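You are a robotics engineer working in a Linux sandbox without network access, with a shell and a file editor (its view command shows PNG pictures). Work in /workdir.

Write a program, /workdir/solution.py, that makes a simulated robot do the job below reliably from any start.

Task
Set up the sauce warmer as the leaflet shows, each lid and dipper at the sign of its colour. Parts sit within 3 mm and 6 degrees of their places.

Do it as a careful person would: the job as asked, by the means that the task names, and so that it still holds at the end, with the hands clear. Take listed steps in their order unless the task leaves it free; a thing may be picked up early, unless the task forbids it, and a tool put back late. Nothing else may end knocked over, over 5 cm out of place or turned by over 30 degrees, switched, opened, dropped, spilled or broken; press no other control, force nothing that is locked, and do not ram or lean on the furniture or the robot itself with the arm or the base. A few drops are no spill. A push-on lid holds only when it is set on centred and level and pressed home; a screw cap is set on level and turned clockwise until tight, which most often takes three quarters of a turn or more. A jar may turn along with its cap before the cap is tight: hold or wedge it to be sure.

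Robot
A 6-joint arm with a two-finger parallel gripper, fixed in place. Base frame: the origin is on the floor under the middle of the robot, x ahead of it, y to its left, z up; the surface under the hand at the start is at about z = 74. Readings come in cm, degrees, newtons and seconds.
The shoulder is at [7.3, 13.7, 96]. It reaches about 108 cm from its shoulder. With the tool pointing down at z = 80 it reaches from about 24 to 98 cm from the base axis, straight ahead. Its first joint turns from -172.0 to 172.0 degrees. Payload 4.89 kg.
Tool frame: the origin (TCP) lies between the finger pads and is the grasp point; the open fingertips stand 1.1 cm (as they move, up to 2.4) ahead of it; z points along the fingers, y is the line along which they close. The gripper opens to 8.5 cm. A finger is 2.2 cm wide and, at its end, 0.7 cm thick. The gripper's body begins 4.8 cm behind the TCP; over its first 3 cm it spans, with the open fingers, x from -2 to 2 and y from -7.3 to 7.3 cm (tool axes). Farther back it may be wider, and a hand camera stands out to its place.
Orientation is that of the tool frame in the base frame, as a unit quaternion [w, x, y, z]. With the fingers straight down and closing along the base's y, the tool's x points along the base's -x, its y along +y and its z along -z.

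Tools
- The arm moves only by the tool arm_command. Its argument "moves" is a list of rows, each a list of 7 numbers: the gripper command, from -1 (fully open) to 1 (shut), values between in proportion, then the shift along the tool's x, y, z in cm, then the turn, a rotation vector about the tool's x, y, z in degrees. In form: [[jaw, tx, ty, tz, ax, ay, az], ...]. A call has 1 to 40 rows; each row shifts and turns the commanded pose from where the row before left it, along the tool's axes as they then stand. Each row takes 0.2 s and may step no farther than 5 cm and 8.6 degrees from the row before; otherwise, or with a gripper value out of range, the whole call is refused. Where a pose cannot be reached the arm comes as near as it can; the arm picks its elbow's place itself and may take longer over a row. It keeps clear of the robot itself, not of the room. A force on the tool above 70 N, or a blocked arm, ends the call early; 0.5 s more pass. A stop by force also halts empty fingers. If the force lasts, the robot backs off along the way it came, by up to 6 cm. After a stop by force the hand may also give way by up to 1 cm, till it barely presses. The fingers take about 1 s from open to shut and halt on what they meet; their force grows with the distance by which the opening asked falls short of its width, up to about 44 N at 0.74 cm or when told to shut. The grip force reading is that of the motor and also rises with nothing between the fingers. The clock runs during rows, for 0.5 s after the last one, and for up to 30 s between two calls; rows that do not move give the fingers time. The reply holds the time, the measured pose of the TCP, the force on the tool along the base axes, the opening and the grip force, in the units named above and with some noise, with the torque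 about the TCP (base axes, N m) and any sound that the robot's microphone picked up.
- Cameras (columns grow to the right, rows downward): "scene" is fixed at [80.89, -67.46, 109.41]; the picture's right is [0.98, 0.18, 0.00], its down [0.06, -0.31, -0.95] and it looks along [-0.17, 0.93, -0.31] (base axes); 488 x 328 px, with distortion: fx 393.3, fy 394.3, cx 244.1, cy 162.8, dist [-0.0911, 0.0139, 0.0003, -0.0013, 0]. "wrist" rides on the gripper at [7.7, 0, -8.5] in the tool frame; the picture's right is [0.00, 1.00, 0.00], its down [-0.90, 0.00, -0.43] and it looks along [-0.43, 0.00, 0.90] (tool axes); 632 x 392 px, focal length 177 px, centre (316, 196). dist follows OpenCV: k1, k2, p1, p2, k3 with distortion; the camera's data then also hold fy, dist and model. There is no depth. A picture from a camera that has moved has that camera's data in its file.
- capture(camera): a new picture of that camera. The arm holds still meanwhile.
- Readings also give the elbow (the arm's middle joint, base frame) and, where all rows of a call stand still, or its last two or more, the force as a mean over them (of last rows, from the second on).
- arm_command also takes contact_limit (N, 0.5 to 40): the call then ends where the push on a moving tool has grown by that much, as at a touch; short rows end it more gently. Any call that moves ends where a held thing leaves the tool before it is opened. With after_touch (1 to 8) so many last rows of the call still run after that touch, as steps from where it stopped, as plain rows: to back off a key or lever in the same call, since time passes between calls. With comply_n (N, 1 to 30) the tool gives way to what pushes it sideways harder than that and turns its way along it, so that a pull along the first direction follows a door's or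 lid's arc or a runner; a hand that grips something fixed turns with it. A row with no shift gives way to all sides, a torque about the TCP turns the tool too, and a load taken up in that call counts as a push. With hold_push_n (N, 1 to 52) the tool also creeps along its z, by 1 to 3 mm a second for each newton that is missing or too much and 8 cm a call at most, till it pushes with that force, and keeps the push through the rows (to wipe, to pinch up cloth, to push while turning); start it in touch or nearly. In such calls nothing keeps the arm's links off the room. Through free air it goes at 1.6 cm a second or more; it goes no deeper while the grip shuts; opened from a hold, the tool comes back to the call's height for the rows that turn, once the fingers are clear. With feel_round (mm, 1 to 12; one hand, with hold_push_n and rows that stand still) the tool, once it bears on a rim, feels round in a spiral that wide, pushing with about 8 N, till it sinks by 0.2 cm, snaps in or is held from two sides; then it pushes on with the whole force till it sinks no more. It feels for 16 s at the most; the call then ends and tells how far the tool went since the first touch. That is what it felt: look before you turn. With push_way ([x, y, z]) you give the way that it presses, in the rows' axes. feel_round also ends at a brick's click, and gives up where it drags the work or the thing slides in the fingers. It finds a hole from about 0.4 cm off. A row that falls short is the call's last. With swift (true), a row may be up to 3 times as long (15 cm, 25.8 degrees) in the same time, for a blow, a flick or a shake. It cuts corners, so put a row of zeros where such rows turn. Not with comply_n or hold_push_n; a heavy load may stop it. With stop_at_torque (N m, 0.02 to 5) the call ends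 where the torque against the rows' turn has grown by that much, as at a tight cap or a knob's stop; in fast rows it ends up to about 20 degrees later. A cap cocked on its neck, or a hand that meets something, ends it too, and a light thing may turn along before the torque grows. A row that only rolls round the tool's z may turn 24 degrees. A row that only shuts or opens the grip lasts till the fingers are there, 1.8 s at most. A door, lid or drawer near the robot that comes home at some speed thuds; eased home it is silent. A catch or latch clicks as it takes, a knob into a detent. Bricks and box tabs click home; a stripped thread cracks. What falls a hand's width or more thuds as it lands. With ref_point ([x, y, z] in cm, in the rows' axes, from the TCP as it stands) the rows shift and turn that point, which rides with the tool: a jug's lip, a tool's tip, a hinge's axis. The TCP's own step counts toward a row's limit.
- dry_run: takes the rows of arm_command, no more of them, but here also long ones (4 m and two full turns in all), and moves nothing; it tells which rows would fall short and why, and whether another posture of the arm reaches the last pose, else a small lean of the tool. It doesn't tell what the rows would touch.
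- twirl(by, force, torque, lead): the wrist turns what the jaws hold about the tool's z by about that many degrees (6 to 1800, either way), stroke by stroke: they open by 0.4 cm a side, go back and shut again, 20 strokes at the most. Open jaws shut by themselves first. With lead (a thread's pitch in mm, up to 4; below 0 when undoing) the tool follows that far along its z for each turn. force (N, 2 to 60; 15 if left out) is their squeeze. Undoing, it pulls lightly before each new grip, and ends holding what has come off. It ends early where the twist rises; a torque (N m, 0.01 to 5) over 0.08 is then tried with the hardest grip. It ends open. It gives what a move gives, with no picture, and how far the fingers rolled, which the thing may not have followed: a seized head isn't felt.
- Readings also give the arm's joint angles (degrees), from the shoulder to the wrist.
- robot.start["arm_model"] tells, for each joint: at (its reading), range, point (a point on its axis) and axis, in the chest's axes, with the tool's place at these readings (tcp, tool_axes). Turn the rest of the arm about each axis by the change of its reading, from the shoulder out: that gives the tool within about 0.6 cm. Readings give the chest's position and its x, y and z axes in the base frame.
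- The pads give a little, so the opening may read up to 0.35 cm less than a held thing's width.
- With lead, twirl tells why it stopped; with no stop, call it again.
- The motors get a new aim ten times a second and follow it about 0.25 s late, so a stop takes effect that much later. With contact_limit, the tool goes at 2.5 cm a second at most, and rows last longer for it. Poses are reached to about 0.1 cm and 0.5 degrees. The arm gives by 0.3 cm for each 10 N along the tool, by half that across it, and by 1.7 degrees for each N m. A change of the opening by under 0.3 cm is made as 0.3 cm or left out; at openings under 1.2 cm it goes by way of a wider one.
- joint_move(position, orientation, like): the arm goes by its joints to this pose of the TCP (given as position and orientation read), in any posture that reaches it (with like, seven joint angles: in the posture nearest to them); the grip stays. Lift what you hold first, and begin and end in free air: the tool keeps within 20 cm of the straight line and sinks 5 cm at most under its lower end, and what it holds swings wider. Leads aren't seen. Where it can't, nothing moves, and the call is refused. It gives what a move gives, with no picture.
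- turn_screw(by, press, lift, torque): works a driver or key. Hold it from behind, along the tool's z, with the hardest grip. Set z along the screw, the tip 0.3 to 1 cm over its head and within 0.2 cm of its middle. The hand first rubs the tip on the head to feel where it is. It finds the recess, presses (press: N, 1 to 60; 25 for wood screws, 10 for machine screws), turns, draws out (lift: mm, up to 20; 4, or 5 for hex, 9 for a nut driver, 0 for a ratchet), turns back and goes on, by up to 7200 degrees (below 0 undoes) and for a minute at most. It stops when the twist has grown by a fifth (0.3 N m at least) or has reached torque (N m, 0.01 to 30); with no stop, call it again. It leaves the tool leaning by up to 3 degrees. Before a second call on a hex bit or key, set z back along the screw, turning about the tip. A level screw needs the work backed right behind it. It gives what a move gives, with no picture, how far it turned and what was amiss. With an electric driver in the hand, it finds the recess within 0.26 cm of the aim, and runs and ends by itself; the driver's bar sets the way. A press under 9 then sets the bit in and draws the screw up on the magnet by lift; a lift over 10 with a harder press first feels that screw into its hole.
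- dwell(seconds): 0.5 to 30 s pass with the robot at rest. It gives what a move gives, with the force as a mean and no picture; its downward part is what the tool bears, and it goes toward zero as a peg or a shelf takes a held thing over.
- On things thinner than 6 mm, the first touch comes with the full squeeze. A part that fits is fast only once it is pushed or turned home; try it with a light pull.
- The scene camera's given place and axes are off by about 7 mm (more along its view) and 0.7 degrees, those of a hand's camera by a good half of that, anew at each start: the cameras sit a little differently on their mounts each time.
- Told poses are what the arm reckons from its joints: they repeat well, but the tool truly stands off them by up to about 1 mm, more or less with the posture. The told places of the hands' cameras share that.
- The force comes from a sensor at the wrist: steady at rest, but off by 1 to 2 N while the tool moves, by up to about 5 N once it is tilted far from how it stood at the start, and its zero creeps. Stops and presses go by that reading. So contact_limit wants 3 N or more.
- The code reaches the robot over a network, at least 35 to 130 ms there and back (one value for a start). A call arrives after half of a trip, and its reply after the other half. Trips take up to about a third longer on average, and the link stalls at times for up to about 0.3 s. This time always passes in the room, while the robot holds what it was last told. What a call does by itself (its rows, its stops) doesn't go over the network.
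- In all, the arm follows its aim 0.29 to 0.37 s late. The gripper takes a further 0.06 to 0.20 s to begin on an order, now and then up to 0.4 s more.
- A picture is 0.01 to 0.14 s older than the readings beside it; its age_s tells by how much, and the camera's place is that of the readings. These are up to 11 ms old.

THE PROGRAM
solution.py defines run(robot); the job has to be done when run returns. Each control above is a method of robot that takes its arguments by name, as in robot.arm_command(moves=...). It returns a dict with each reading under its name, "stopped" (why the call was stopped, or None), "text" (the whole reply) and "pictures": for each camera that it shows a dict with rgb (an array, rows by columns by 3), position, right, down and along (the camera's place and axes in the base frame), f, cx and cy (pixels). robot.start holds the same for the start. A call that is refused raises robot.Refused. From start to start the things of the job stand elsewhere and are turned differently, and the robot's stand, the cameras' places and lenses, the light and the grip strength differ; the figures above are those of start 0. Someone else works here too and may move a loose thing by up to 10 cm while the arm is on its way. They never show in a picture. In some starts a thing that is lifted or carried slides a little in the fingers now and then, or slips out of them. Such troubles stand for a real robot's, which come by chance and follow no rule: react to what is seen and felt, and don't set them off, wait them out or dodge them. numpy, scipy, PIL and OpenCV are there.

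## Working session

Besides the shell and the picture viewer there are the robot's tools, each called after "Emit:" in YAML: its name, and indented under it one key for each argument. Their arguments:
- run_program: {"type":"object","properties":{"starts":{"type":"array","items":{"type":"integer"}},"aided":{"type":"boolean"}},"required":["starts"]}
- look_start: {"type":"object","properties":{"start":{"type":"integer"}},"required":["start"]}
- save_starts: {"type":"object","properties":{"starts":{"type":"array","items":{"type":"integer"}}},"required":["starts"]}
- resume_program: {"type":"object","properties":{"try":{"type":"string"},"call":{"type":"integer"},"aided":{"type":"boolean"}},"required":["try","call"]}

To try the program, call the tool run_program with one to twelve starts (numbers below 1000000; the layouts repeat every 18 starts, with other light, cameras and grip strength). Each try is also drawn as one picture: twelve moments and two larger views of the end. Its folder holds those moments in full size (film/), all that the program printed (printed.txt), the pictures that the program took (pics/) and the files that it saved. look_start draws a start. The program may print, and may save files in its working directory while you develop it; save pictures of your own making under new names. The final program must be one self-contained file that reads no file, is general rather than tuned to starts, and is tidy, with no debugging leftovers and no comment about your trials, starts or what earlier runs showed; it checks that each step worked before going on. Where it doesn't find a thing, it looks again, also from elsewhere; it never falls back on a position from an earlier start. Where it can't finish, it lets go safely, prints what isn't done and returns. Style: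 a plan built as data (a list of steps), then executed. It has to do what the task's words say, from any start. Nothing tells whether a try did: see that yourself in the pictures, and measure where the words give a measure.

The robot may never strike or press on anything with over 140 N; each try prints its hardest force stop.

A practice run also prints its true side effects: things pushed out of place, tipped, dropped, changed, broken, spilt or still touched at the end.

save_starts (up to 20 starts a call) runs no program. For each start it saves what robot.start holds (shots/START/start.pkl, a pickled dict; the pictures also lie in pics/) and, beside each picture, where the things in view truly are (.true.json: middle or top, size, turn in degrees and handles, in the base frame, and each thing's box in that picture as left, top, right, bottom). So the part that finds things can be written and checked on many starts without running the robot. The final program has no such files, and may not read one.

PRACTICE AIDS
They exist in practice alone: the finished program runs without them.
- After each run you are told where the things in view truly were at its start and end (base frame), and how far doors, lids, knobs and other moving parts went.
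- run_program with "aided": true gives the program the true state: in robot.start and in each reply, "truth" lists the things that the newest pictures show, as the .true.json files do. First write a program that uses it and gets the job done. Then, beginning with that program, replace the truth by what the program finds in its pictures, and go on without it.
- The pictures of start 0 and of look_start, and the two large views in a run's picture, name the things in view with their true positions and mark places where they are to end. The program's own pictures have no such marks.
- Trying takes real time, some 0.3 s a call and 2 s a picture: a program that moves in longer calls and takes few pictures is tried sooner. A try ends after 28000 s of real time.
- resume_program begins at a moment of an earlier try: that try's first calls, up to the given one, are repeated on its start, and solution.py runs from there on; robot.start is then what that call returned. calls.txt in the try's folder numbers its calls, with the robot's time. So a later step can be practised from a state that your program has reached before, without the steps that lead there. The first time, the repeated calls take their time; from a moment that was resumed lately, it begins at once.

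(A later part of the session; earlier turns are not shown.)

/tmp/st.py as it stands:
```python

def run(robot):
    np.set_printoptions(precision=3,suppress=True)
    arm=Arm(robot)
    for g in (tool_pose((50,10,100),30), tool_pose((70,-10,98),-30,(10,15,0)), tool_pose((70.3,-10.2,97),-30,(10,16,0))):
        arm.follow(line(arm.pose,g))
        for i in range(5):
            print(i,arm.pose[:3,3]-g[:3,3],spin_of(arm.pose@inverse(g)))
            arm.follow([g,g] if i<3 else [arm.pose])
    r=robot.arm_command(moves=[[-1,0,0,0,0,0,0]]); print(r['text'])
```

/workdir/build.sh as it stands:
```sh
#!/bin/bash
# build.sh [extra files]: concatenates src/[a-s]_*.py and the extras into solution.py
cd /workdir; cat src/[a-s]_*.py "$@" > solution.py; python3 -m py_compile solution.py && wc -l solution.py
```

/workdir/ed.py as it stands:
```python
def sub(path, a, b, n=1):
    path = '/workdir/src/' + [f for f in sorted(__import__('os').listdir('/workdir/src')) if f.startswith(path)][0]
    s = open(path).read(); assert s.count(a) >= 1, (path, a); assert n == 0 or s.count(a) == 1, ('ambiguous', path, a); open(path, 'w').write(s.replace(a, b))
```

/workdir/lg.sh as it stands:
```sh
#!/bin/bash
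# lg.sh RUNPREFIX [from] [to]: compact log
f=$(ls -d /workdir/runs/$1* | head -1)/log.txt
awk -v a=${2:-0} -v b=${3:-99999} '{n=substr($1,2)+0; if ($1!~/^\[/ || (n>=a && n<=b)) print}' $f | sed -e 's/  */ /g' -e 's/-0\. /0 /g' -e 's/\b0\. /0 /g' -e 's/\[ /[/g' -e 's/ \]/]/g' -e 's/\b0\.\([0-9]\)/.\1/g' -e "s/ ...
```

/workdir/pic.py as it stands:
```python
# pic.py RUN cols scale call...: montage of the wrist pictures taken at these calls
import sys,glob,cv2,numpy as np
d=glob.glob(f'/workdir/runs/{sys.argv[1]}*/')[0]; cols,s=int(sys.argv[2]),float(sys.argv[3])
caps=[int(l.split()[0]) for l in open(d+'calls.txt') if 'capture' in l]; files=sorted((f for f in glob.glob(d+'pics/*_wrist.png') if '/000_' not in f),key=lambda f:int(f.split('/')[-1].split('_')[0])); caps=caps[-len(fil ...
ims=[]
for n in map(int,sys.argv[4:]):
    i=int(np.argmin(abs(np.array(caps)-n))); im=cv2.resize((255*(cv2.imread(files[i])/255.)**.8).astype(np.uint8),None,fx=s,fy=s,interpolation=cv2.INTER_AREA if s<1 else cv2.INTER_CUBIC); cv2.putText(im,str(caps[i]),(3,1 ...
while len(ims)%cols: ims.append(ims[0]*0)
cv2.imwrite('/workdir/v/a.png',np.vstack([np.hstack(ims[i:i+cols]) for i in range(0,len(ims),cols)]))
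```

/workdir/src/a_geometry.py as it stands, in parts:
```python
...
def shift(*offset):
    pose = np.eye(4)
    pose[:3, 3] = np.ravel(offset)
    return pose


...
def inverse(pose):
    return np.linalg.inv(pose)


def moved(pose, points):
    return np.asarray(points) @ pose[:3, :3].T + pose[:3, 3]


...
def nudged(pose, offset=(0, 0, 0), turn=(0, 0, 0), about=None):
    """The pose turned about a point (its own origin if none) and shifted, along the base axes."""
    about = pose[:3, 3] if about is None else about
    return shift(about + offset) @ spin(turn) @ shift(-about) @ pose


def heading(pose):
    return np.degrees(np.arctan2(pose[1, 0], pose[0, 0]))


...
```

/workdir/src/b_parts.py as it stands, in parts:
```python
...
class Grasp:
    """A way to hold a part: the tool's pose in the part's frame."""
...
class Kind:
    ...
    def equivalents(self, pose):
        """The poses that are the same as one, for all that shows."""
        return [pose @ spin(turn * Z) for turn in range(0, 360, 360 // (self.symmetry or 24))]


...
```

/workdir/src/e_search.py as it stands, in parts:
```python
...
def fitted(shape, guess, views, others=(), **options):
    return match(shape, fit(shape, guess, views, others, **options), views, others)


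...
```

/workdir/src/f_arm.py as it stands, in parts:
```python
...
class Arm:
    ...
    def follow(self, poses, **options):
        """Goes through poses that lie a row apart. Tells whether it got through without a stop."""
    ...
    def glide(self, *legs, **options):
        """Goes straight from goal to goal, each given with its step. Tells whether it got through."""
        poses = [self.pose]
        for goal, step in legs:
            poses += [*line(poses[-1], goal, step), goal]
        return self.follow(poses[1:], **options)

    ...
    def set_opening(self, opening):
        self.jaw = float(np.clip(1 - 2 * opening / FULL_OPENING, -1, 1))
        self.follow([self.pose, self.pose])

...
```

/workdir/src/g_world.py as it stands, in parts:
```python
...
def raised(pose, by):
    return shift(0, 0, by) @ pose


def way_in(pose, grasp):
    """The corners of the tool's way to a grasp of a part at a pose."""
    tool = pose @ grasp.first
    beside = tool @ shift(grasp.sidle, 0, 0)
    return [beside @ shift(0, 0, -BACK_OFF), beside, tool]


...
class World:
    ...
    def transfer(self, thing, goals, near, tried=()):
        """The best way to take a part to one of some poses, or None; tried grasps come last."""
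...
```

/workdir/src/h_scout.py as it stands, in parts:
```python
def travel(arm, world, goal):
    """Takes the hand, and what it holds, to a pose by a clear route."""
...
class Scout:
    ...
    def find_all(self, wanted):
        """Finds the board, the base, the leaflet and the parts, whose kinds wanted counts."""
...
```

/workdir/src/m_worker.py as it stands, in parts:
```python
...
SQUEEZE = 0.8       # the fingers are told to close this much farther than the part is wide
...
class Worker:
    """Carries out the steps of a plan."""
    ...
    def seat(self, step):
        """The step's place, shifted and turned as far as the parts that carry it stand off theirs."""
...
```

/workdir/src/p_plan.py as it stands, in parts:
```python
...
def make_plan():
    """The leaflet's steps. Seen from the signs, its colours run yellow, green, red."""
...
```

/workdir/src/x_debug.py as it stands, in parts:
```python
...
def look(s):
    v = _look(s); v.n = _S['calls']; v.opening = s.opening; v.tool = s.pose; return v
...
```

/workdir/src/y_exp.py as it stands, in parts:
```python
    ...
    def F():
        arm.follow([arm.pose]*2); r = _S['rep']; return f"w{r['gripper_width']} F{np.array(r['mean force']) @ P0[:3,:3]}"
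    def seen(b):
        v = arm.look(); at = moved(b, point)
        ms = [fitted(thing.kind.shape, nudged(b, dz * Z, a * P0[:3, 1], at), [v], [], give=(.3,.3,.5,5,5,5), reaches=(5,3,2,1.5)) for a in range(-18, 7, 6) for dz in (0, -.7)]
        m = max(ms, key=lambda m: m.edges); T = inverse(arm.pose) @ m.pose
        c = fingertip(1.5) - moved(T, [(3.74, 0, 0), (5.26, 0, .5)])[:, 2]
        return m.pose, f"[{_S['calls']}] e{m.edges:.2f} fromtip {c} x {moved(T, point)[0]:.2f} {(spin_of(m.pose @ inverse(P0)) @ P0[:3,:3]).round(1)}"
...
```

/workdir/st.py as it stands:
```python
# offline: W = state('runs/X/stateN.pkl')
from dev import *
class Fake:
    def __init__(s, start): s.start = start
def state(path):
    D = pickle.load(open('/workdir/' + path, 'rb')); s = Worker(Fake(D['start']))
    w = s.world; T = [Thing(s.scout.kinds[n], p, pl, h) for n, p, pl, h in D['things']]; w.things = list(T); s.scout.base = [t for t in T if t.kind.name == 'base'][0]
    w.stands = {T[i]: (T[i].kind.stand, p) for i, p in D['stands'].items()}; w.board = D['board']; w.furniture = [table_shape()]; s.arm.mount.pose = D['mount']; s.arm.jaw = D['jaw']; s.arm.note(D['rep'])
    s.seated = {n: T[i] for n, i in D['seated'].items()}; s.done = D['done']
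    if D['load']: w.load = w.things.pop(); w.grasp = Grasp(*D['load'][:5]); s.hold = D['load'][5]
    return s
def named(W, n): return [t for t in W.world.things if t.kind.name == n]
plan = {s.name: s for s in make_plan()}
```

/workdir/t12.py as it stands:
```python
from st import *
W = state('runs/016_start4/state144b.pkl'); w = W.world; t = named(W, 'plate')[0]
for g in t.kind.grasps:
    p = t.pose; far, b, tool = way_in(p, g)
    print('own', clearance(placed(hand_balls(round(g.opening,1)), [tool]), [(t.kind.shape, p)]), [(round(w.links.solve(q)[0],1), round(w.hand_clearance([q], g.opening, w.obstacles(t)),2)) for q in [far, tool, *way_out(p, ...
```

```bash
cd /workdir; cat runs/023_start4/exp.txt | sed -e 's/  */ /g'; tail -5 runs/023_start4/log.txt | cut -c1-200
```

```text
shut w1.52 F[ 0.46 -0.4 1.2 ] [152] e0.94 fromtip [1.09 1.59] x 0.03 [0.1 0. 0. ]
up w1.6 F[ 0.09 -0.55 -3.85] [155] e0.88 fromtip [0.81 1.61] x 0.04 [ -0.2 -11.4 0.1]
15 w1.56 F[ 1.01 -0.6 -2.6 ] [158] e0.89 fromtip [0.79 1.19] x 0.01 [ 0.1 -10.9 0. ]
25 w1.6 F[ 1.51 -1.18 -3.62] [161] e0.60 fromtip [1.11 1.23] x 0.12 [ -0. -11.4 0.3]
35 w1.56 F[ 2.04 -1.39 -4.4 ] [164] e0.85 fromtip [0.87 0.68] x 0.03 [ -0.1 -10.5 -0.1]
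42 w1.52 F[ 2.59 -1.79 -4.61] [167] e0.83 fromtip [0.91 0.54] x 0.03 [ 0.1 -10.7 -0. ]
47 w1.48 F[ 2.49 -1.91 -5.44] [170] e0.78 fromtip [1.02 0.51] x 0.09 [ 0.4 -10.1 -0.1]
51 w0.64 F[ 2.9 -1.62 -1.09] [173] e0.41 fromtip [1.14 0.2 ] x 0.15 [2.7 3.7 3. ]
55 w0.64 F[ 2.99 -1.89 -1.16] [176] e0.40 fromtip [1.16 0.11] x 0.13 [2. 4.1 2.6]
58 w0.64 F[ 3.16 -2.55 -0.88] [179] e0.33 fromtip [1.79 0.6 ] x 0.06 [-0.1 8.9 -0. ]
lifted w0.64 F[ 2.41 -1.93 -0.96] [182] e0.16 fromtip [1.19 0.97] x 0.13 [ 0.1 -19.1 -0.5]
[171]    CMD {} stopped in row 4: the held thing left the tool; the commanded pose is now the measured one | []
[182] END 64s real, cpu 3s, clock 308.0
```

```bash
cd /workdir; python3 - <<'EOF'
from ed import sub
sub('y_', "    arm.glide((tool @ shift(0, 0, -6), 1), (tool, .4), contact_limit=8)\n", "    arm.glide((tool @ shift(0, 0, -6), 1), (tool, .4), contact_limit=8)\n    arm.glide((raised(tool, -1), .1), contact_limit=3); print('touch', arm.pose[2,3] - tool[2,3], file=out); tool = raised(tool, arm.pose[2,3] - tool[2,3])\n")
sub('y_', '''    L = 2.4; up = raised(tool, L); at = moved(P0, point) + L * Z
    arm.glide((up, .5)); print('up', F(), seen(raised(P0, L))[1], file=out)
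    for a in (15, 25, 35, 42, 47, 51, 55, 58):
        p = nudged(up, turn=-a * P0[:3, 1], about=at)
''', '''    for L, a in ((1.8, 13), (2.3, 25), (2.6, 35), (2.6, 42), (2.6, 47), (2.6, 51), (2.6, 55)):
        p = nudged(tool, L * Z, -a * P0[:3, 1], moved(P0, point))
''')
sub('y_', '''    arm.glide((hi, .5)); print('lifted', F(), seen(raised(P0, 5))[1], file=out)
''', '''    arm.glide((hi, .5)); print('lifted', F(), seen(raised(P0, 5))[1], file=out)
    for k in (2, 4.9):
        arm.follow([raised(hi, k), raised(hi, 2 * k), raised(hi, 2 * k), raised(hi, 2 * k), raised(hi, k), hi, hi, hi]); print('shaken', k, F(), seen(raised(P0, 5))[1], file=out)
    hj = raised(hi, 12)
    arm.glide((hj, 3), (nudged(hj, (8, -8, 0), (0, 0, -50)), 3.5), (hj, 3.5), (hi, 3)); print('swung', F(), seen(raised(P0, 5))[1], file=out)
''')
EOF
./build.sh src/x_debug.py src/y_exp.py
```

```text
1824 solution.py
```

Emit:
resume_program:
  try: "016_start4"
  call: 144

```text
start 4: the program ran to its end; ended at 320 s after 42 calls; force stops 0; side effects: cw rack is still touched; picture: runs/024_start4/film.png
truly, at the start (base frame, cm): warmer base middle [59.9, 23.3, 77.0], turned -44.0 degrees; warming candle middle [57.6, -6.4, 76.1], turned 130.0 degrees; sauce pot middle [19.6, 37.5, 77.6], turned -44.0 degrees; yellow knob lid middle [83.2, -8.4, 76.6], turned -44.0 degrees; yellow dipper middle [85.6, 11.4, 82.0], turned -133.0 degrees; yellow dhal sign middle [67.5, -10.6, 77.2], turned -44.0 degrees; warming candle middle [36.4, 19.8, 76.1], turned -24.0 degrees; sauce pot middle [27.6, 45.7, 77.6], turned -44.0 degrees; green dipper middle [75.8, -4.4, 82.0], turned -165.0 degrees; green chutney sign middle [71.3, -6.6, 77.2], turned -44.0 degrees; warming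 candle middle [46.9, 18.1, 76.1], turned -141.0 degrees; sauce pot middle [36.9, 56.9, 77.6], turned 76.0 degrees; red knob lid middle [78.1, -22.4, 76.4], turned 149.0 degrees; red dipper middle [79.4, 4.1, 82.0], turned -65.0 degrees; red sambal sign middle [61.0, -4.3, 77.2], turned -44.0 degrees; end panel middle [68.9, 2.7, 79.6], turned -44.0 degrees
truly, at the end (base frame, cm): warmer base middle [59.9, 23.3, 77.0], turned -44.0 degrees; sauce pot middle [19.6, 37.5, 77.6], turned -44.0 degrees; yellow knob lid middle [83.2, -8.4, 76.6], turned -44.0 degrees; yellow dipper middle [85.6, 11.4, 82.0], turned -133.0 degrees; sauce pot middle [27.6, 45.7, 77.6], turned -44.0 degrees; green dipper middle [75.8, -4.4, 82.0], turned -165.0 degrees; green chutney sign middle [71.3, -6.6, 77.2], turned -44.0 degrees; sauce pot middle [36.9, 56.9, 77.6], turned 76.0 degrees; red dipper middle [79.4, 4.1, 82.0], turned -65.0 degrees; end panel middle [49.2, 32.4, 81.4], turned -44.0 degrees; pot rack middle [37.4, 36.8, 81.3], turned 46.0 degrees; beige work board middle [55.4, 18.6, 75.3], turned -44.0 degrees; warmer leaflet middle [82.7, 39.2, 87.3], turned -46.0 degrees
```

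```bash
cd /workdir; cat runs/024_start4/exp.txt | sed -e 's/  */ /g'; tail -5 runs/024_start4/log.txt | cut -c1-200
```

```text
touch -0.5915211835194185
shut w1.52 F[ 1.42 -0.02 2.06] [153] e0.93 fromtip [1.66 2.16] x 0.03 [ 0.1 0. -0. ]
13 w1.52 F[ 0.69 -0.68 -1.04] [156] e0.51 fromtip [1.77 2.23] x 0.08 [ -0.5 -11.5 0.5]
25 w1.56 F[ 1.61 -1.25 -3.41] [159] e0.85 fromtip [1.72 1.83] x 0.08 [ 0. -10.7 -0.1]
35 w1.56 F[ 2.41 -1.38 -4.03] [162] e0.86 fromtip [1.72 1.58] x 0.05 [ 0. -11.8 -0. ]
42 w1.52 F[ 2.67 -1.68 -4.94] [165] e0.84 fromtip [1.75 1.4 ] x 0.05 [ 0.1 -11.4 -0.1]
47 w1.48 F[ 2.89 -1.88 -5.11] [168] e0.74 fromtip [2.04 1.54] x 0.19 [ 0.3 -10.6 -0.3]
51 w1.44 F[ 2.82 -1.88 -4.92] [171] e0.86 fromtip [1.76 1.19] x 0.01 [ 0.1 -11.7 0.1]
55 w1.36 F[ 3.21 -1.97 -5.36] [174] e0.81 fromtip [1.79 1.11] x 0.09 [ 0.1 -11.6 0.1]
lifted w1.36 F[ 2.49 -2.13 -5.99] [177] e0.88 fromtip [1.75 1.08] x 0.05 [ 0.2 -1.9 0.2]
shaken 2 w1.36 F[ 2.24 -1.47 -5.12] [180] e0.87 fromtip [1.75 1.07] x 0.04 [ 0.1 -1.5 0.2]
shaken 4.9 w1.4 F[ 2.58 -1.6 -4.73] [183] e0.88 fromtip [1.72 1.07] x 0.05 [ 0.1 -2.6 0.2]
swung w1.4 F[ 2.79 -1.66 -5.11] [186] e0.72 fromtip [1.81 1.16] x 0.15 [ 0.2 -2.6 -0.6]
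[186] END 76s real, cpu 4s, clock 319.8
```

```bash
cd /workdir
python3 - <<'EOF'
from ed import sub
sub('b_', '''            path = [nudged(grasp.tool, lift * Z, -lean * side * Y, bridge) for lift, lean in ((0, 0), (2.4, 0), (2.4, 55))]
            result.append(Grasp(nudged(grasp.tool, turn=-45 * side * Y, about=bridge), grasp.width, 0, 0, path))
''', '''            *path, tool = [nudged(shift(-0.5 * Z) @ grasp.tool, lift * Z, -lean * side * Y, bridge)
                           for lift, lean in ((2.0, 13), (2.7, 26), (2.7, 55), (0, 43))]
            result.append(Grasp(tool, grasp.width, grasp.cost, wedging=(grasp.tool, *path)))
''')
sub('m_', '''        arm.set_opening(grasp.width - SQUEEZE)
''', '''        if grasp.wedging:
            arm.glide((raised(tool, -0.8), 0.1), contact_limit=3)
        arm.set_opening(grasp.width - SQUEEZE)
''')
EOF
python3 t12.py | sed 's/np.float64//g'; ./build.sh src/x_debug.py
```

```text
own 0.22149457381477822 [((15.7), 3.0), ((14.0), (0.54)), ((19.1), (0.5)), ((18.4), (0.7)), ((17.5), (0.32)), ((17.8), (2.59))] [3.0, 3.0]
own 0.22149457381477822 [((15.7), 3.0), ((14.0), (0.54)), ((19.1), (0.5)), ((18.4), (0.7)), ((17.5), (0.32)), ((17.8), (2.59))] [3.0, 3.0]
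own 0.22149457381478044 [((20.0), 3.0), ((20.0), (0.52)), ((17.5), (0.5)), ((12.4), (0.7)), ((7.4), (0.32)), ((7.6), (2.59))] [3.0, 3.0]
own 0.22149457381478044 [((20.0), 3.0), ((20.0), (0.52)), ((17.5), (0.5)), ((12.4), (0.7)), ((7.4), (0.32)), ((7.6), (2.59))] [3.0, 3.0]
1795 solution.py
```

Emit:
resume_program:
  try: "016_start4"
  call: 144

```text
start 4: the program ran to its end; ended at 766 s after 263 calls; force stops 0; side effects: none; picture: runs/025_start4/film.png
truly, at the start (base frame, cm): warmer base middle [59.9, 23.3, 77.0], turned -44.0 degrees; warming candle middle [57.6, -6.4, 76.1], turned 130.0 degrees; sauce pot middle [19.6, 37.5, 77.6], turned -44.0 degrees; yellow knob lid middle [83.2, -8.4, 76.6], turned -44.0 degrees; yellow dipper middle [85.6, 11.4, 82.0], turned -133.0 degrees; yellow dhal sign middle [67.5, -10.6, 77.2], turned -44.0 degrees; warming candle middle [36.4, 19.8, 76.1], turned -24.0 degrees; sauce pot middle [27.6, 45.7, 77.6], turned -44.0 degrees; green dipper middle [75.8, -4.4, 82.0], turned -165.0 degrees; green chutney sign middle [71.3, -6.6, 77.2], turned -44.0 degrees; warming candle middle [46.9, 18.1, 76.1], turned -141.0 degrees; sauce pot middle [36.9, 56.9, 77.6], turned 76.0 degrees; red knob lid middle [78.1, -22.4, 76.4], turned 149.0 degrees; red dipper middle [79.4, 4.1, 82.0], turned -65.0 degrees; red sambal sign middle [61.0, -4.3, 77.2], turned -44.0 degrees; end panel middle [68.9, 2.7, 79.6], turned -44.0 degrees
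truly, at the end (base frame, cm): warmer base middle [59.9, 23.3, 77.0], turned -44.0 degrees; warming candle middle [59.3, 22.5, 77.9], turned 160.0 degrees; sauce pot middle [52.8, 28.8, 83.0], turned -80.0 degrees; yellow knob lid middle [52.9, 28.8, 86.6], turned -15.0 degrees; yellow dipper middle [58.1, 34.3, 83.8], turned -45.0 degrees; yellow dhal sign middle [48.0, 24.0, 79.0], turned -44.0 degrees; warming candle middle [52.8, 28.9, 77.9], turned -25.0 degrees; sauce pot middle [59.2, 22.5, 83.0], turned -74.0 degrees; green knob lid middle [59.2, 22.5, 86.6], turned 71.0 degrees; green dipper middle [64.5, 28.1, 83.8], turned -44.0 degrees; green chutney sign middle [54.5, 17.7, 79.0], turned -44.0 degrees; warming candle middle [65.6, 16.3, 77.9], turned -110.0 degrees; sauce pot middle [65.6, 16.2, 83.0], turned 22.0 degrees; red knob lid middle [65.6, 16.2, 86.6], turned 178.0 degrees; red dipper middle [70.9, 21.7, 83.8], turned -44.0 degrees; red sambal sign middle [60.9, 11.5, 79.0], turned -44.0 degrees
left pot: the fingers did not close on it as they should
```

```bash
cd /workdir; ./lg.sh 025
```

```text
[144] top plate: pick at [-25.5 0 1.9] tilt 0 cost 4.9 w1.45 lean 43/43 clr .3/3.0
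[153] SLID w1.36 e0.85 c1.0 s0.2 [.01 .05 .4] [.2 -.3 -.1]
[156] SLID w1.36 e0.87 c1.0 s0.2 [0 -.01 .01] [0 .1 .2]
[156] refit panel False e0.00 c1.0 s0.0 [0 0 0.] [0 0 -0.]
[158] SLID w1.36 e0.89 c1.0 s0.2 [-.02 .03 .02] [-.1 0 .1]
[158] refit panel False e0.00 c1.0 s0.0 [0 0 -0.] [0 0 0.]
[159] home True [.04 -.03 -.08] stopped
[162] refit plate True e0.83 c1.0 s0.3 [.06 -.09 -.08] [-.3 -.1 -.2]
[162] SITS top plate True [.03 -.1 -.08] [-.3 -.1 -.3]
[162] left pot: pick at [-38.8 0 2.7] tilt 0 cost .0 w8.3 lean 0/0 clr 1.8/2.0
[170] TROUBLE the fingers did not close on it as they should
[182] search pot 3 ['e0.86 c1.0 s2.0'] 1s
[182] found again pot [-38.8 0 2.7] -> [-34.1 -2. 2.7] tilt 0
[182] left pot: pick at [-38.7 -11.5 2.7] tilt 0 cost .0 w8.3 lean 0/0 clr 3.0/1.9
[190] hold w8.32 e0.70 c1.0 s0.5 [.02 .02 -.06] [-.2 1.4 0]
[193] SLID w8.32 e0.79 c1.0 s0.5 [-.11 .02 .08] [.1 .6 0]
[195] hold w8.32 e0.79 c1.0 s0.5 [.03 0 .01] [0 .2 0]
[196] home True [.03 -.01 .8] no stop
[199] SITS left pot True [-.06 -.08 .02] [.3 .1 0]
[199] middle pot: pick at [-34.1 -2. 2.7] tilt 0 cost .0 w8.3 lean 0/0 clr 2.8/2.3
[207] hold w8.28 e0.83 c1.0 s0.5 [0 .02 0] [.2 .2 0]
[210] hold w8.28 e0.74 c1.0 s0.4 [.1 .01 .01] [.3 .8 0]
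[212] hold w8.28 e0.76 c1.0 s0.4 [.09 0 -.01] [.2 .7 0]
[214] home True [.01 .02 .83] no stop
[217] SITS middle pot True [-.09 -.14 .02] [.1 .2 0]
[217] right pot: pick at [-39.9 14.5 2.7] tilt 0 cost .0 w8.3 lean 0/0 clr 3.0/2.4
[225] hold w8.40 e0.80 c1.0 s0.5 [-.14 .05 -.05] [0 -.6 0]
[228] hold w8.40 e0.75 c1.0 s0.5 [0 -.01 -.04] [.4 .2 0]
[230] hold w8.40 e0.74 c1.0 s0.5 [.01 0 -.02] [.2 .3 0]
[232] home True [-.01 -.02 .94] no stop
[235] SITS right pot True [-.04 -.08 0] [-.3 0 0]
[235] yellow lid: pick at [38.8 0 1.6] tilt 1 cost .8 w2.2 lean 1/0 clr 1.3/.8
[243] hold w2.16 e0.78 c1.0 s0.4 [-.09 .02 -.05] [-.1 -.2 0]
[246] hold w2.16 e0.74 c1.0 s0.4 [-.07 .03 -.03] [0 -.6 0]
[248] hold w2.16 e0.75 c1.0 s0.4 [-.07 .01 -.02] [0 -.6 0]
[253] home True [-.01 .02 -.11] stopped
[256] refit yellow lid True e0.77 c1.0 s0.5 [-.15 .15 -.04] [-.7 0 0]
[256] SITS yellow lid True [-.06 .18 -.04] [-.7 0 0]
[256] green lid: pick at [34.6 15.5 1.6] tilt 1 cost .8 w2.2 lean 1/1 clr 1.3/.8
[264] hold w2.16 e0.73 c1.0 s0.4 [-.03 -.02 .02] [.2 -.3 0]
[267] hold w2.16 e0.77 c1.0 s0.4 [.02 -.03 -.01] [.3 -.4 0]
[267] refit base True e0.82 c1.0 s0.2 [-.11 .07 -.01] [-.2 -.3 -.1]
[267] refit pot True e0.72 c1.0 s0.1 [.01 .11 0] [-.2 0 0]
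[269] hold w2.16 e0.82 c1.0 s0.4 [0 -.01 -.01] [.3 -.4 0]
[270] home True [.04 .06 -.13] stopped
[273] SITS green lid True [.06 -.06 -.01] [-.1 0 0]
[273] red lid: pick at [44.9 -13.5 1.5] tilt 17 cost 1.0 w2.2 lean 17/0 clr 1.5/.8
[281] hold w2.20 e0.69 c0.7 s0.4 [-.05 0 .1] [-.1 -.2 0]
[284] hold w2.20 e0.63 c1.0 s0.4 [-.03 .02 .12] [-.2 -.7 0]
[286] SLID w2.20 e0.67 c1.0 s0.4 [-.07 0 .18] [-.2 -1.1 0]
[287] home True [-.03 .04 -.15] stopped
[290] SITS red lid True [.15 -.13 -.04] [0 0 -0.]
[290] yellow dipper: pick at [26.7 15.8 7.] tilt 0 cost .2 w1.2 lean 0/0 clr 3.0/3.0
[298] hold w1.20 e0.65 c1.0 s0.3 [-.07 -.08 .01] [.3 -.7 -.1]
[301] SLID w1.20 e0.70 c1.0 s0.3 [-.15 -.02 -.01] [.2 .1 0]
[303] hold w1.20 e0.73 c1.0 s0.3 [.04 .01 .01] [.1 .2 0]
[304] home True [-.09 .06 .03] stopped
[307] refit yellow dipper True e0.70 c1.0 s0.3 [-.09 .04 -.01] [.6 -.9 .5]
[307] SITS yellow dipper True [-.09 .04 -.01] [.6 -.9 .5]
[307] green dipper: pick at [30.7 -2.2 7.] tilt 1 cost .2 w1.6 lean 1/0 clr 3.0/3.0
[315] hold w1.60 e0.68 c1.0 s0.3 [.03 0 0] [-.1 .8 .1]
[318] SLID w1.60 e0.75 c1.0 s0.4 [.14 .04 .47] [-.1 4.3 -.2]
[318] refit base True e0.77 c1.0 s0.2 [-.11 .01 .01] [.1 -.1 -.1]
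[320] hold w1.60 e0.74 c1.0 s0.3 [.04 -.02 .02] [.1 .3 .1]
[325] home True [-.11 .05 -.47] no stop
[328] SITS green dipper True [-.01 -.02 -.01] [.3 -.1 1.]
[328] red dipper: pick at [27.6 6.3 7.] tilt 1 cost .0 w1.6 lean 1/0 clr 3.0/3.0
[336] hold w1.60 e0.69 c1.0 s0.3 [.04 0 .02] [.1 .3 -.1]
[339] hold w1.60 e0.67 c1.0 s0.3 [-.03 -.01 0] [.1 .3 -.1]
[341] hold w1.60 e0.61 c1.0 s0.3 [.07 0 .01] [.1 .6 -.2]
[341] refit base True e0.62 c1.0 s0.1 [.02 -.1 .02] [0 -.1 0]
[342] home True [.03 -.04 -.09] stopped
[345] refit base True e0.76 c1.0 s0.2 [0 .12 -.01] [0 .1 .1]
[345] refit red dipper True e0.69 c1.0 s0.3 [.04 -.1 -.01] [.5 -.7 .6]
[345] SITS red dipper True [.04 -.1 -.01] [.5 -.7 .6]
[345] yellow sign: pick at [29. -12.5 2.2] tilt 1 cost 2.4 w5.2 lean 13/12 clr 1.3/.8
[349] refit yellow sign True e0.73 c1.0 s0.4 [-.12 -.1 0] [.1 0 .1]
[353] hold w5.20 e0.79 c1.0 s0.4 [0 0 -0.] [.1 -.7 -.2]
[356] hold w5.20 e0.83 c1.0 s0.4 [.07 -.01 .01] [.1 1. -.1]
[358] hold w5.20 e0.83 c1.0 s0.4 [.14 .01 -.02] [0 2.1 0]
[361] home True [.01 .03 -.08] stopped
[364] SITS yellow sign True [.03 .02 0] [.1 .1 -.7]
[364] green sign: pick at [29.1 -7. 2.2] tilt 2 cost 2.4 w5.2 lean 12/12 clr 1.3/.7
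[372] SLID w5.24 e0.75 c1.0 s0.4 [-.19 -.02 .12] [.2 -1.4 -.1]
[375] hold w5.24 e0.78 c1.0 s0.4 [.01 0 -.01] [0 .1 0]
[377] hold w5.24 e0.78 c1.0 s0.4 [.08 .01 -.01] [0 .8 0]
[378] home False [.01 -.06 1.05] stopped
[380] hold w5.24 e0.82 c1.0 s0.4 [.02 0 0] [0 -.2 0]
[382] hold w5.24 e0.78 c1.0 s0.4 [.06 0 -.02] [0 .7 0]
[384] home False [.03 -.03 1.05] stopped
[385] CMD {'hold_push_n': 8, 'feel_round': 3} stopped in row 3: it sank and bears again, or is held from two sides| ['the tool went since the first touch: [.1, .06, -1.22
[385] home True [0 .15 -.17] stopped
[388] SITS green sign True [.02 .02 0] [.1 .1 .5]
[388] red sign: pick at [20. -12.4 2.3] tilt 2 cost 2.5 w5.2 lean 14/12 clr 1.3/.7
[396] hold w5.20 e0.82 c1.0 s0.4 [-.03 -.01 0] [.2 -.2 -.2]
[399] hold w5.20 e0.72 c1.0 s0.4 [0 0 -0.] [.1 .7 -.2]
[401] hold w5.20 e0.78 c1.0 s0.4 [.09 0 -.01] [0 2.3 -.1]
[403] home True [-.01 .01 -.01] stopped
[406] SITS red sign True [.03 .02 -.02] [0 -.1 -1.4]
[407] END 607s real, cpu 34s, clock 765.9
```

View /workdir/runs/025_start4/film.png

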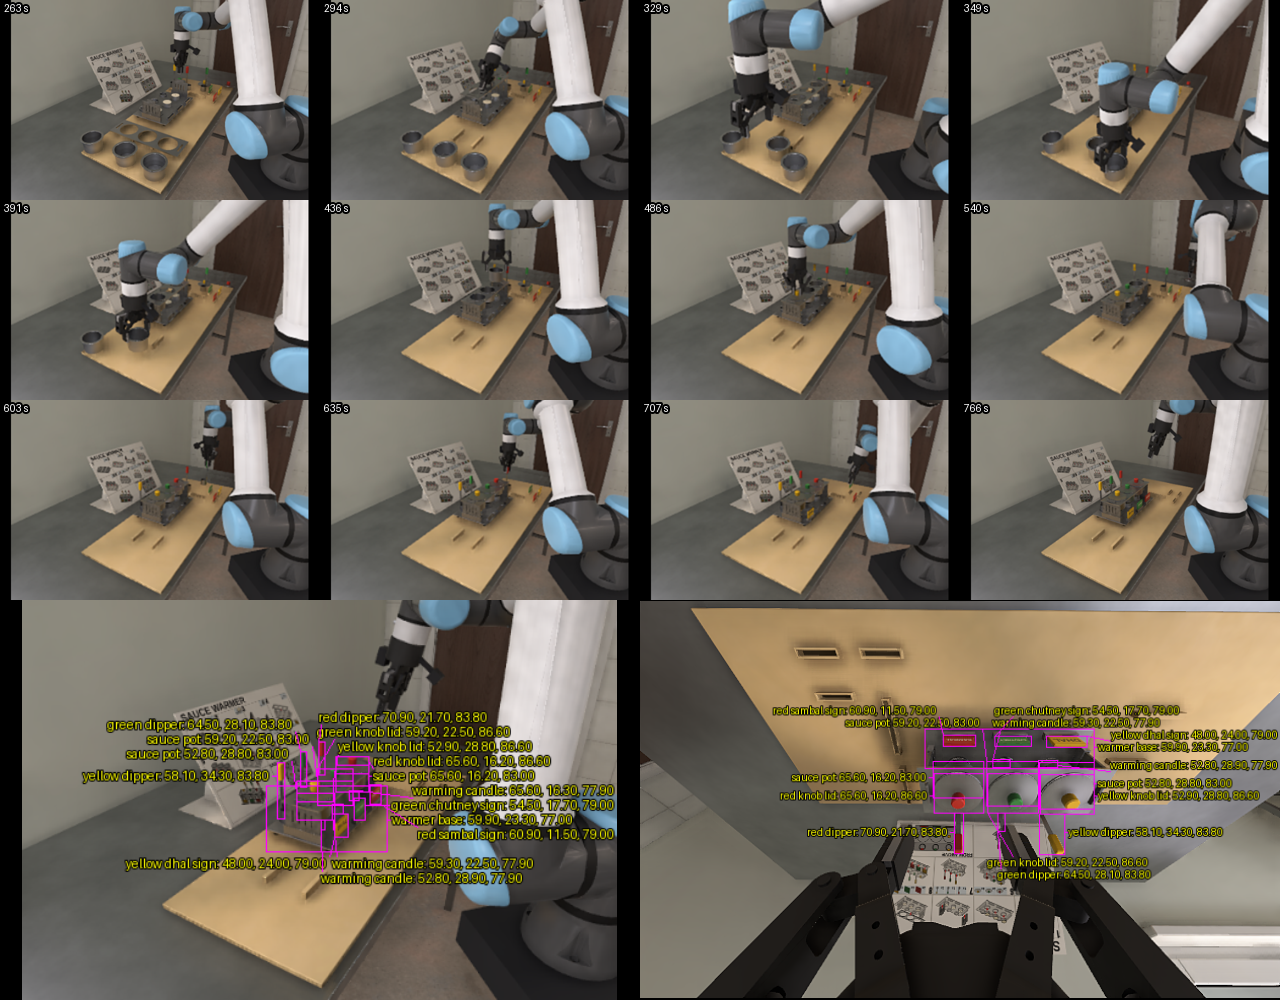

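```bash
cd /workdir; rm resume.txt; cp -r src src_bak_025; python3 pic.py 025 3 .66 166 170 171 156 301 318; sed -n 160,172p runs/025_start4/calls.txt
```

```text
160 301.7 s arm_command
161 304.6 s arm_command
162 304.7 s capture
163 306.9 s arm_command
164 307.0 s dry_run
165 312.1 s arm_command
166 312.2 s capture
167 318.8 s arm_command
168 320.1 s arm_command
169 321.5 s arm_command
170 324.2 s arm_command
171 324.3 s dry_run
172 328.3 s arm_command
```

View /workdir/v/a.png

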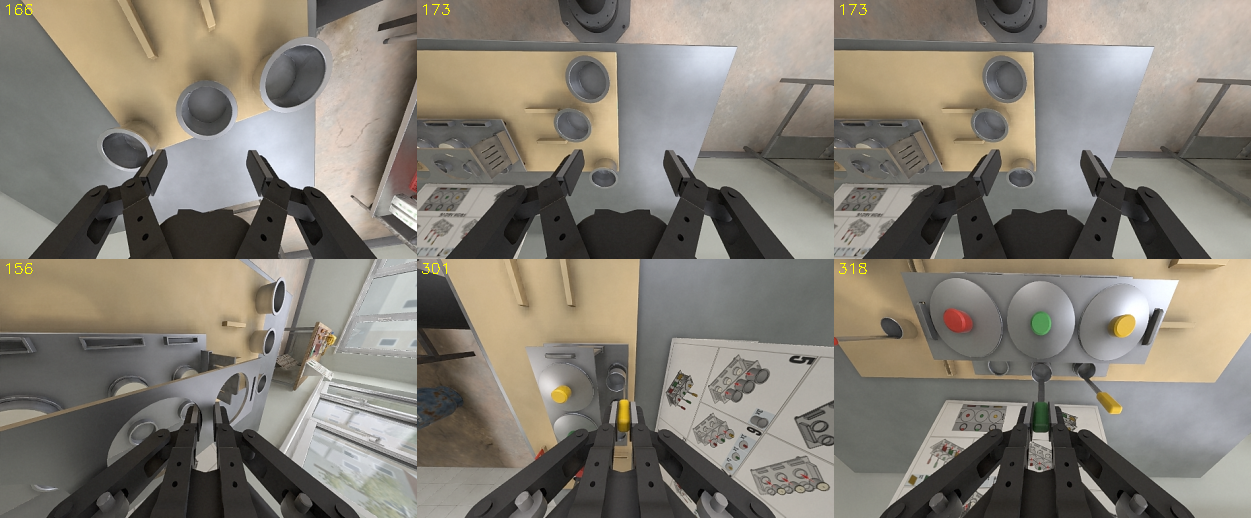

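```bash
cd /workdir; cat > src/y_exp.py <<'EOF'

def _run(robot):
    W = Worker(robot); W.scout.find_all(None); arm, world = W.arm, W.world
    out = open('exp.txt', 'w', buffering=1)
    def seen():
        v = arm.look(); R = arm.pose[:3,:3]
        m = max((fitted(thing.kind.shape, shift(d * R[:, 0]) @ thing.pose, [v], [], give=(.5,.5,.05,1,1,1), reaches=(6,4,3,2,1.5)) for d in (-2,-1,0,1,2)), key=lambda m: m.edges); thing.pose = m.pose
        return f"[{_S['calls']}] w{arm.opening} e{m.edges:.2f} {moved(inverse(arm.pose) @ m.pose, (0,0,5.05))}"
    thing = min((t for t in world.things if t.kind.name == 'pot'), key=lambda t: abs(moved(inverse(world.board), t.middle)[1]))
    T = world.transfer(thing, thing.kind.equivalents(W.seat(make_plan()[6])), arm.pose); thing.pose = T.source; g = T.grasp
    arm.set_opening(8.5); travel(arm, world, way_in(thing.pose, g)[0]); print('far', g.sidle, heading(inverse(world.board) @ arm.pose), seen(), file=out)
    far, beside, tool = way_in(thing.pose, g)
    arm.glide((far, .5), (beside, .4), contact_limit=8); print('beside', seen(), file=out)
    for k in (.5, .3, .15, 0):
        arm.glide((tool @ shift(g.sidle * k, 0, 0), .3), contact_limit=8); print(k, seen(), file=out)
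    for a in range(0, 50, 4):
        arm.glide((nudged(tool, (0,0,0), a * Z), .3)); s = seen()
        if abs(moved(inverse(arm.pose) @ thing.pose, (0,0,5.05))[0]) > .9: print('off', s, file=out); continue
        arm.set_opening(7.5); w = arm.opening; arm.set_opening(8.5); print(a, w, s, file=out)
EOF
echo runs/025_start4/state162.pkl > resume.txt; ./build.sh src/x_debug.py src/y_exp.py
```

```text
1814 solution.py
```

Emit:
resume_program:
  try: "025_start4"
  call: 162

```text
start 4: the program ran to its end; ended at 348 s after 40 calls; force stops 0; side effects: cw pot1 is still touched; picture: runs/026_start4/film.png
truly, at the start (base frame, cm): warmer base middle [59.9, 23.3, 77.0], turned -44.0 degrees; warming candle middle [57.6, -6.4, 76.1], turned 130.0 degrees; sauce pot middle [19.6, 37.5, 77.6], turned -44.0 degrees; yellow knob lid middle [83.2, -8.4, 76.6], turned -44.0 degrees; yellow dipper middle [85.6, 11.4, 82.0], turned -133.0 degrees; yellow dhal sign middle [67.5, -10.6, 77.2], turned -44.0 degrees; warming candle middle [36.4, 19.8, 76.1], turned -24.0 degrees; sauce pot middle [27.6, 45.7, 77.6], turned -44.0 degrees; green dipper middle [75.8, -4.4, 82.0], turned -165.0 degrees; green chutney sign middle [71.3, -6.6, 77.2], turned -44.0 degrees; warming candle middle [46.9, 18.1, 76.1], turned -141.0 degrees; sauce pot middle [36.9, 56.9, 77.6], turned 76.0 degrees; red knob lid middle [78.1, -22.4, 76.4], turned 149.0 degrees; red dipper middle [79.4, 4.1, 82.0], turned -65.0 degrees; red sambal sign middle [61.0, -4.3, 77.2], turned -44.0 degrees; end panel middle [68.9, 2.7, 79.6], turned -44.0 degrees
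truly, at the end (base frame, cm): warmer base middle [59.9, 23.3, 77.0], turned -44.0 degrees; warming candle middle [59.3, 22.5, 77.9], turned 160.0 degrees; sauce pot middle [19.6, 37.5, 77.6], turned -44.0 degrees; yellow knob lid middle [83.2, -8.4, 76.6], turned -44.0 degrees; yellow dhal sign middle [67.5, -10.6, 77.2], turned -44.0 degrees; warming candle middle [52.8, 28.9, 77.9], turned -25.0 degrees; sauce pot middle [31.4, 40.8, 77.6], turned -44.0 degrees; green dipper middle [75.8, -4.4, 82.0], turned -165.0 degrees; green chutney sign middle [71.3, -6.6, 77.2], turned -44.0 degrees; warming candle middle [65.6, 16.3, 77.9], turned -110.0 degrees; sauce pot middle [36.9, 56.9, 77.6], turned 76.0 degrees; red knob lid middle [78.1, -22.4, 76.4], turned 149.0 degrees; red dipper middle [79.4, 4.1, 82.0], turned -65.0 degrees; red sambal sign middle [61.0, -4.3, 77.2], turned -44.0 degrees; end panel middle [49.2, 32.4, 81.4], turned -44.0 degrees; end panel middle [69.2, 12.8, 81.4], turned -44.0 degrees
```

```bash
cd /workdir; cat runs/026_start4/exp.txt | sed -e 's/  */ /g'; tail -5 runs/026_start4/log.txt | cut -c1-200
```

```text
far -3 -22.480382577433502 [166] w8.52 e0.82 [ 2.99 -0.03 6.39]
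beside [168] w8.52 e0.08 [4.98 0.23 0.34]
0.5 [170] w8.52 e0.22 [5.74 0.21 0.43]
0.3 [172] w8.52 e0.88 [ 6.04 -0.01 0.44]
0.15 [174] w8.52 e0.87 [5.44 0.07 0.44]
0 [176] w8.52 e0.85 [4.99 0.06 0.45]
off [178] w8.52 e0.86 [5.05 0.12 0.37]
off [180] w8.52 e0.85 [5.11 0.4 0.48]
off [182] w8.52 e0.87 [4.94 0.76 0.4 ]
off [184] w8.52 e0.87 [4.97 1.19 0.42]
off [186] w8.52 e0.85 [4.82 1.42 0.5 ]
off [188] w8.52 e0.85 [4.7 1.72 0.5 ]
off [190] w8.52 e0.87 [4.63 2.17 0.41]
off [192] w8.52 e0.85 [4.66 2.23 0.38]
off [194] w8.52 e0.85 [4.79 2.48 0.43]
off [196] w8.52 e0.84 [4.89 2.71 0.45]
off [198] w8.52 e0.86 [4.96 2.88 0.38]
off [200] w8.52 e0.87 [5.07 3.18 0.46]
off [202] w8.52 e0.88 [5.13 3.54 0.42]
[202] END 49s real, cpu 5s, clock 348.4
```

```bash
cd /workdir; rm -f resume.txt; echo 6 > maxtrouble.txt; ./build.sh src/x_debug.py
```

```text
1795 solution.py
```

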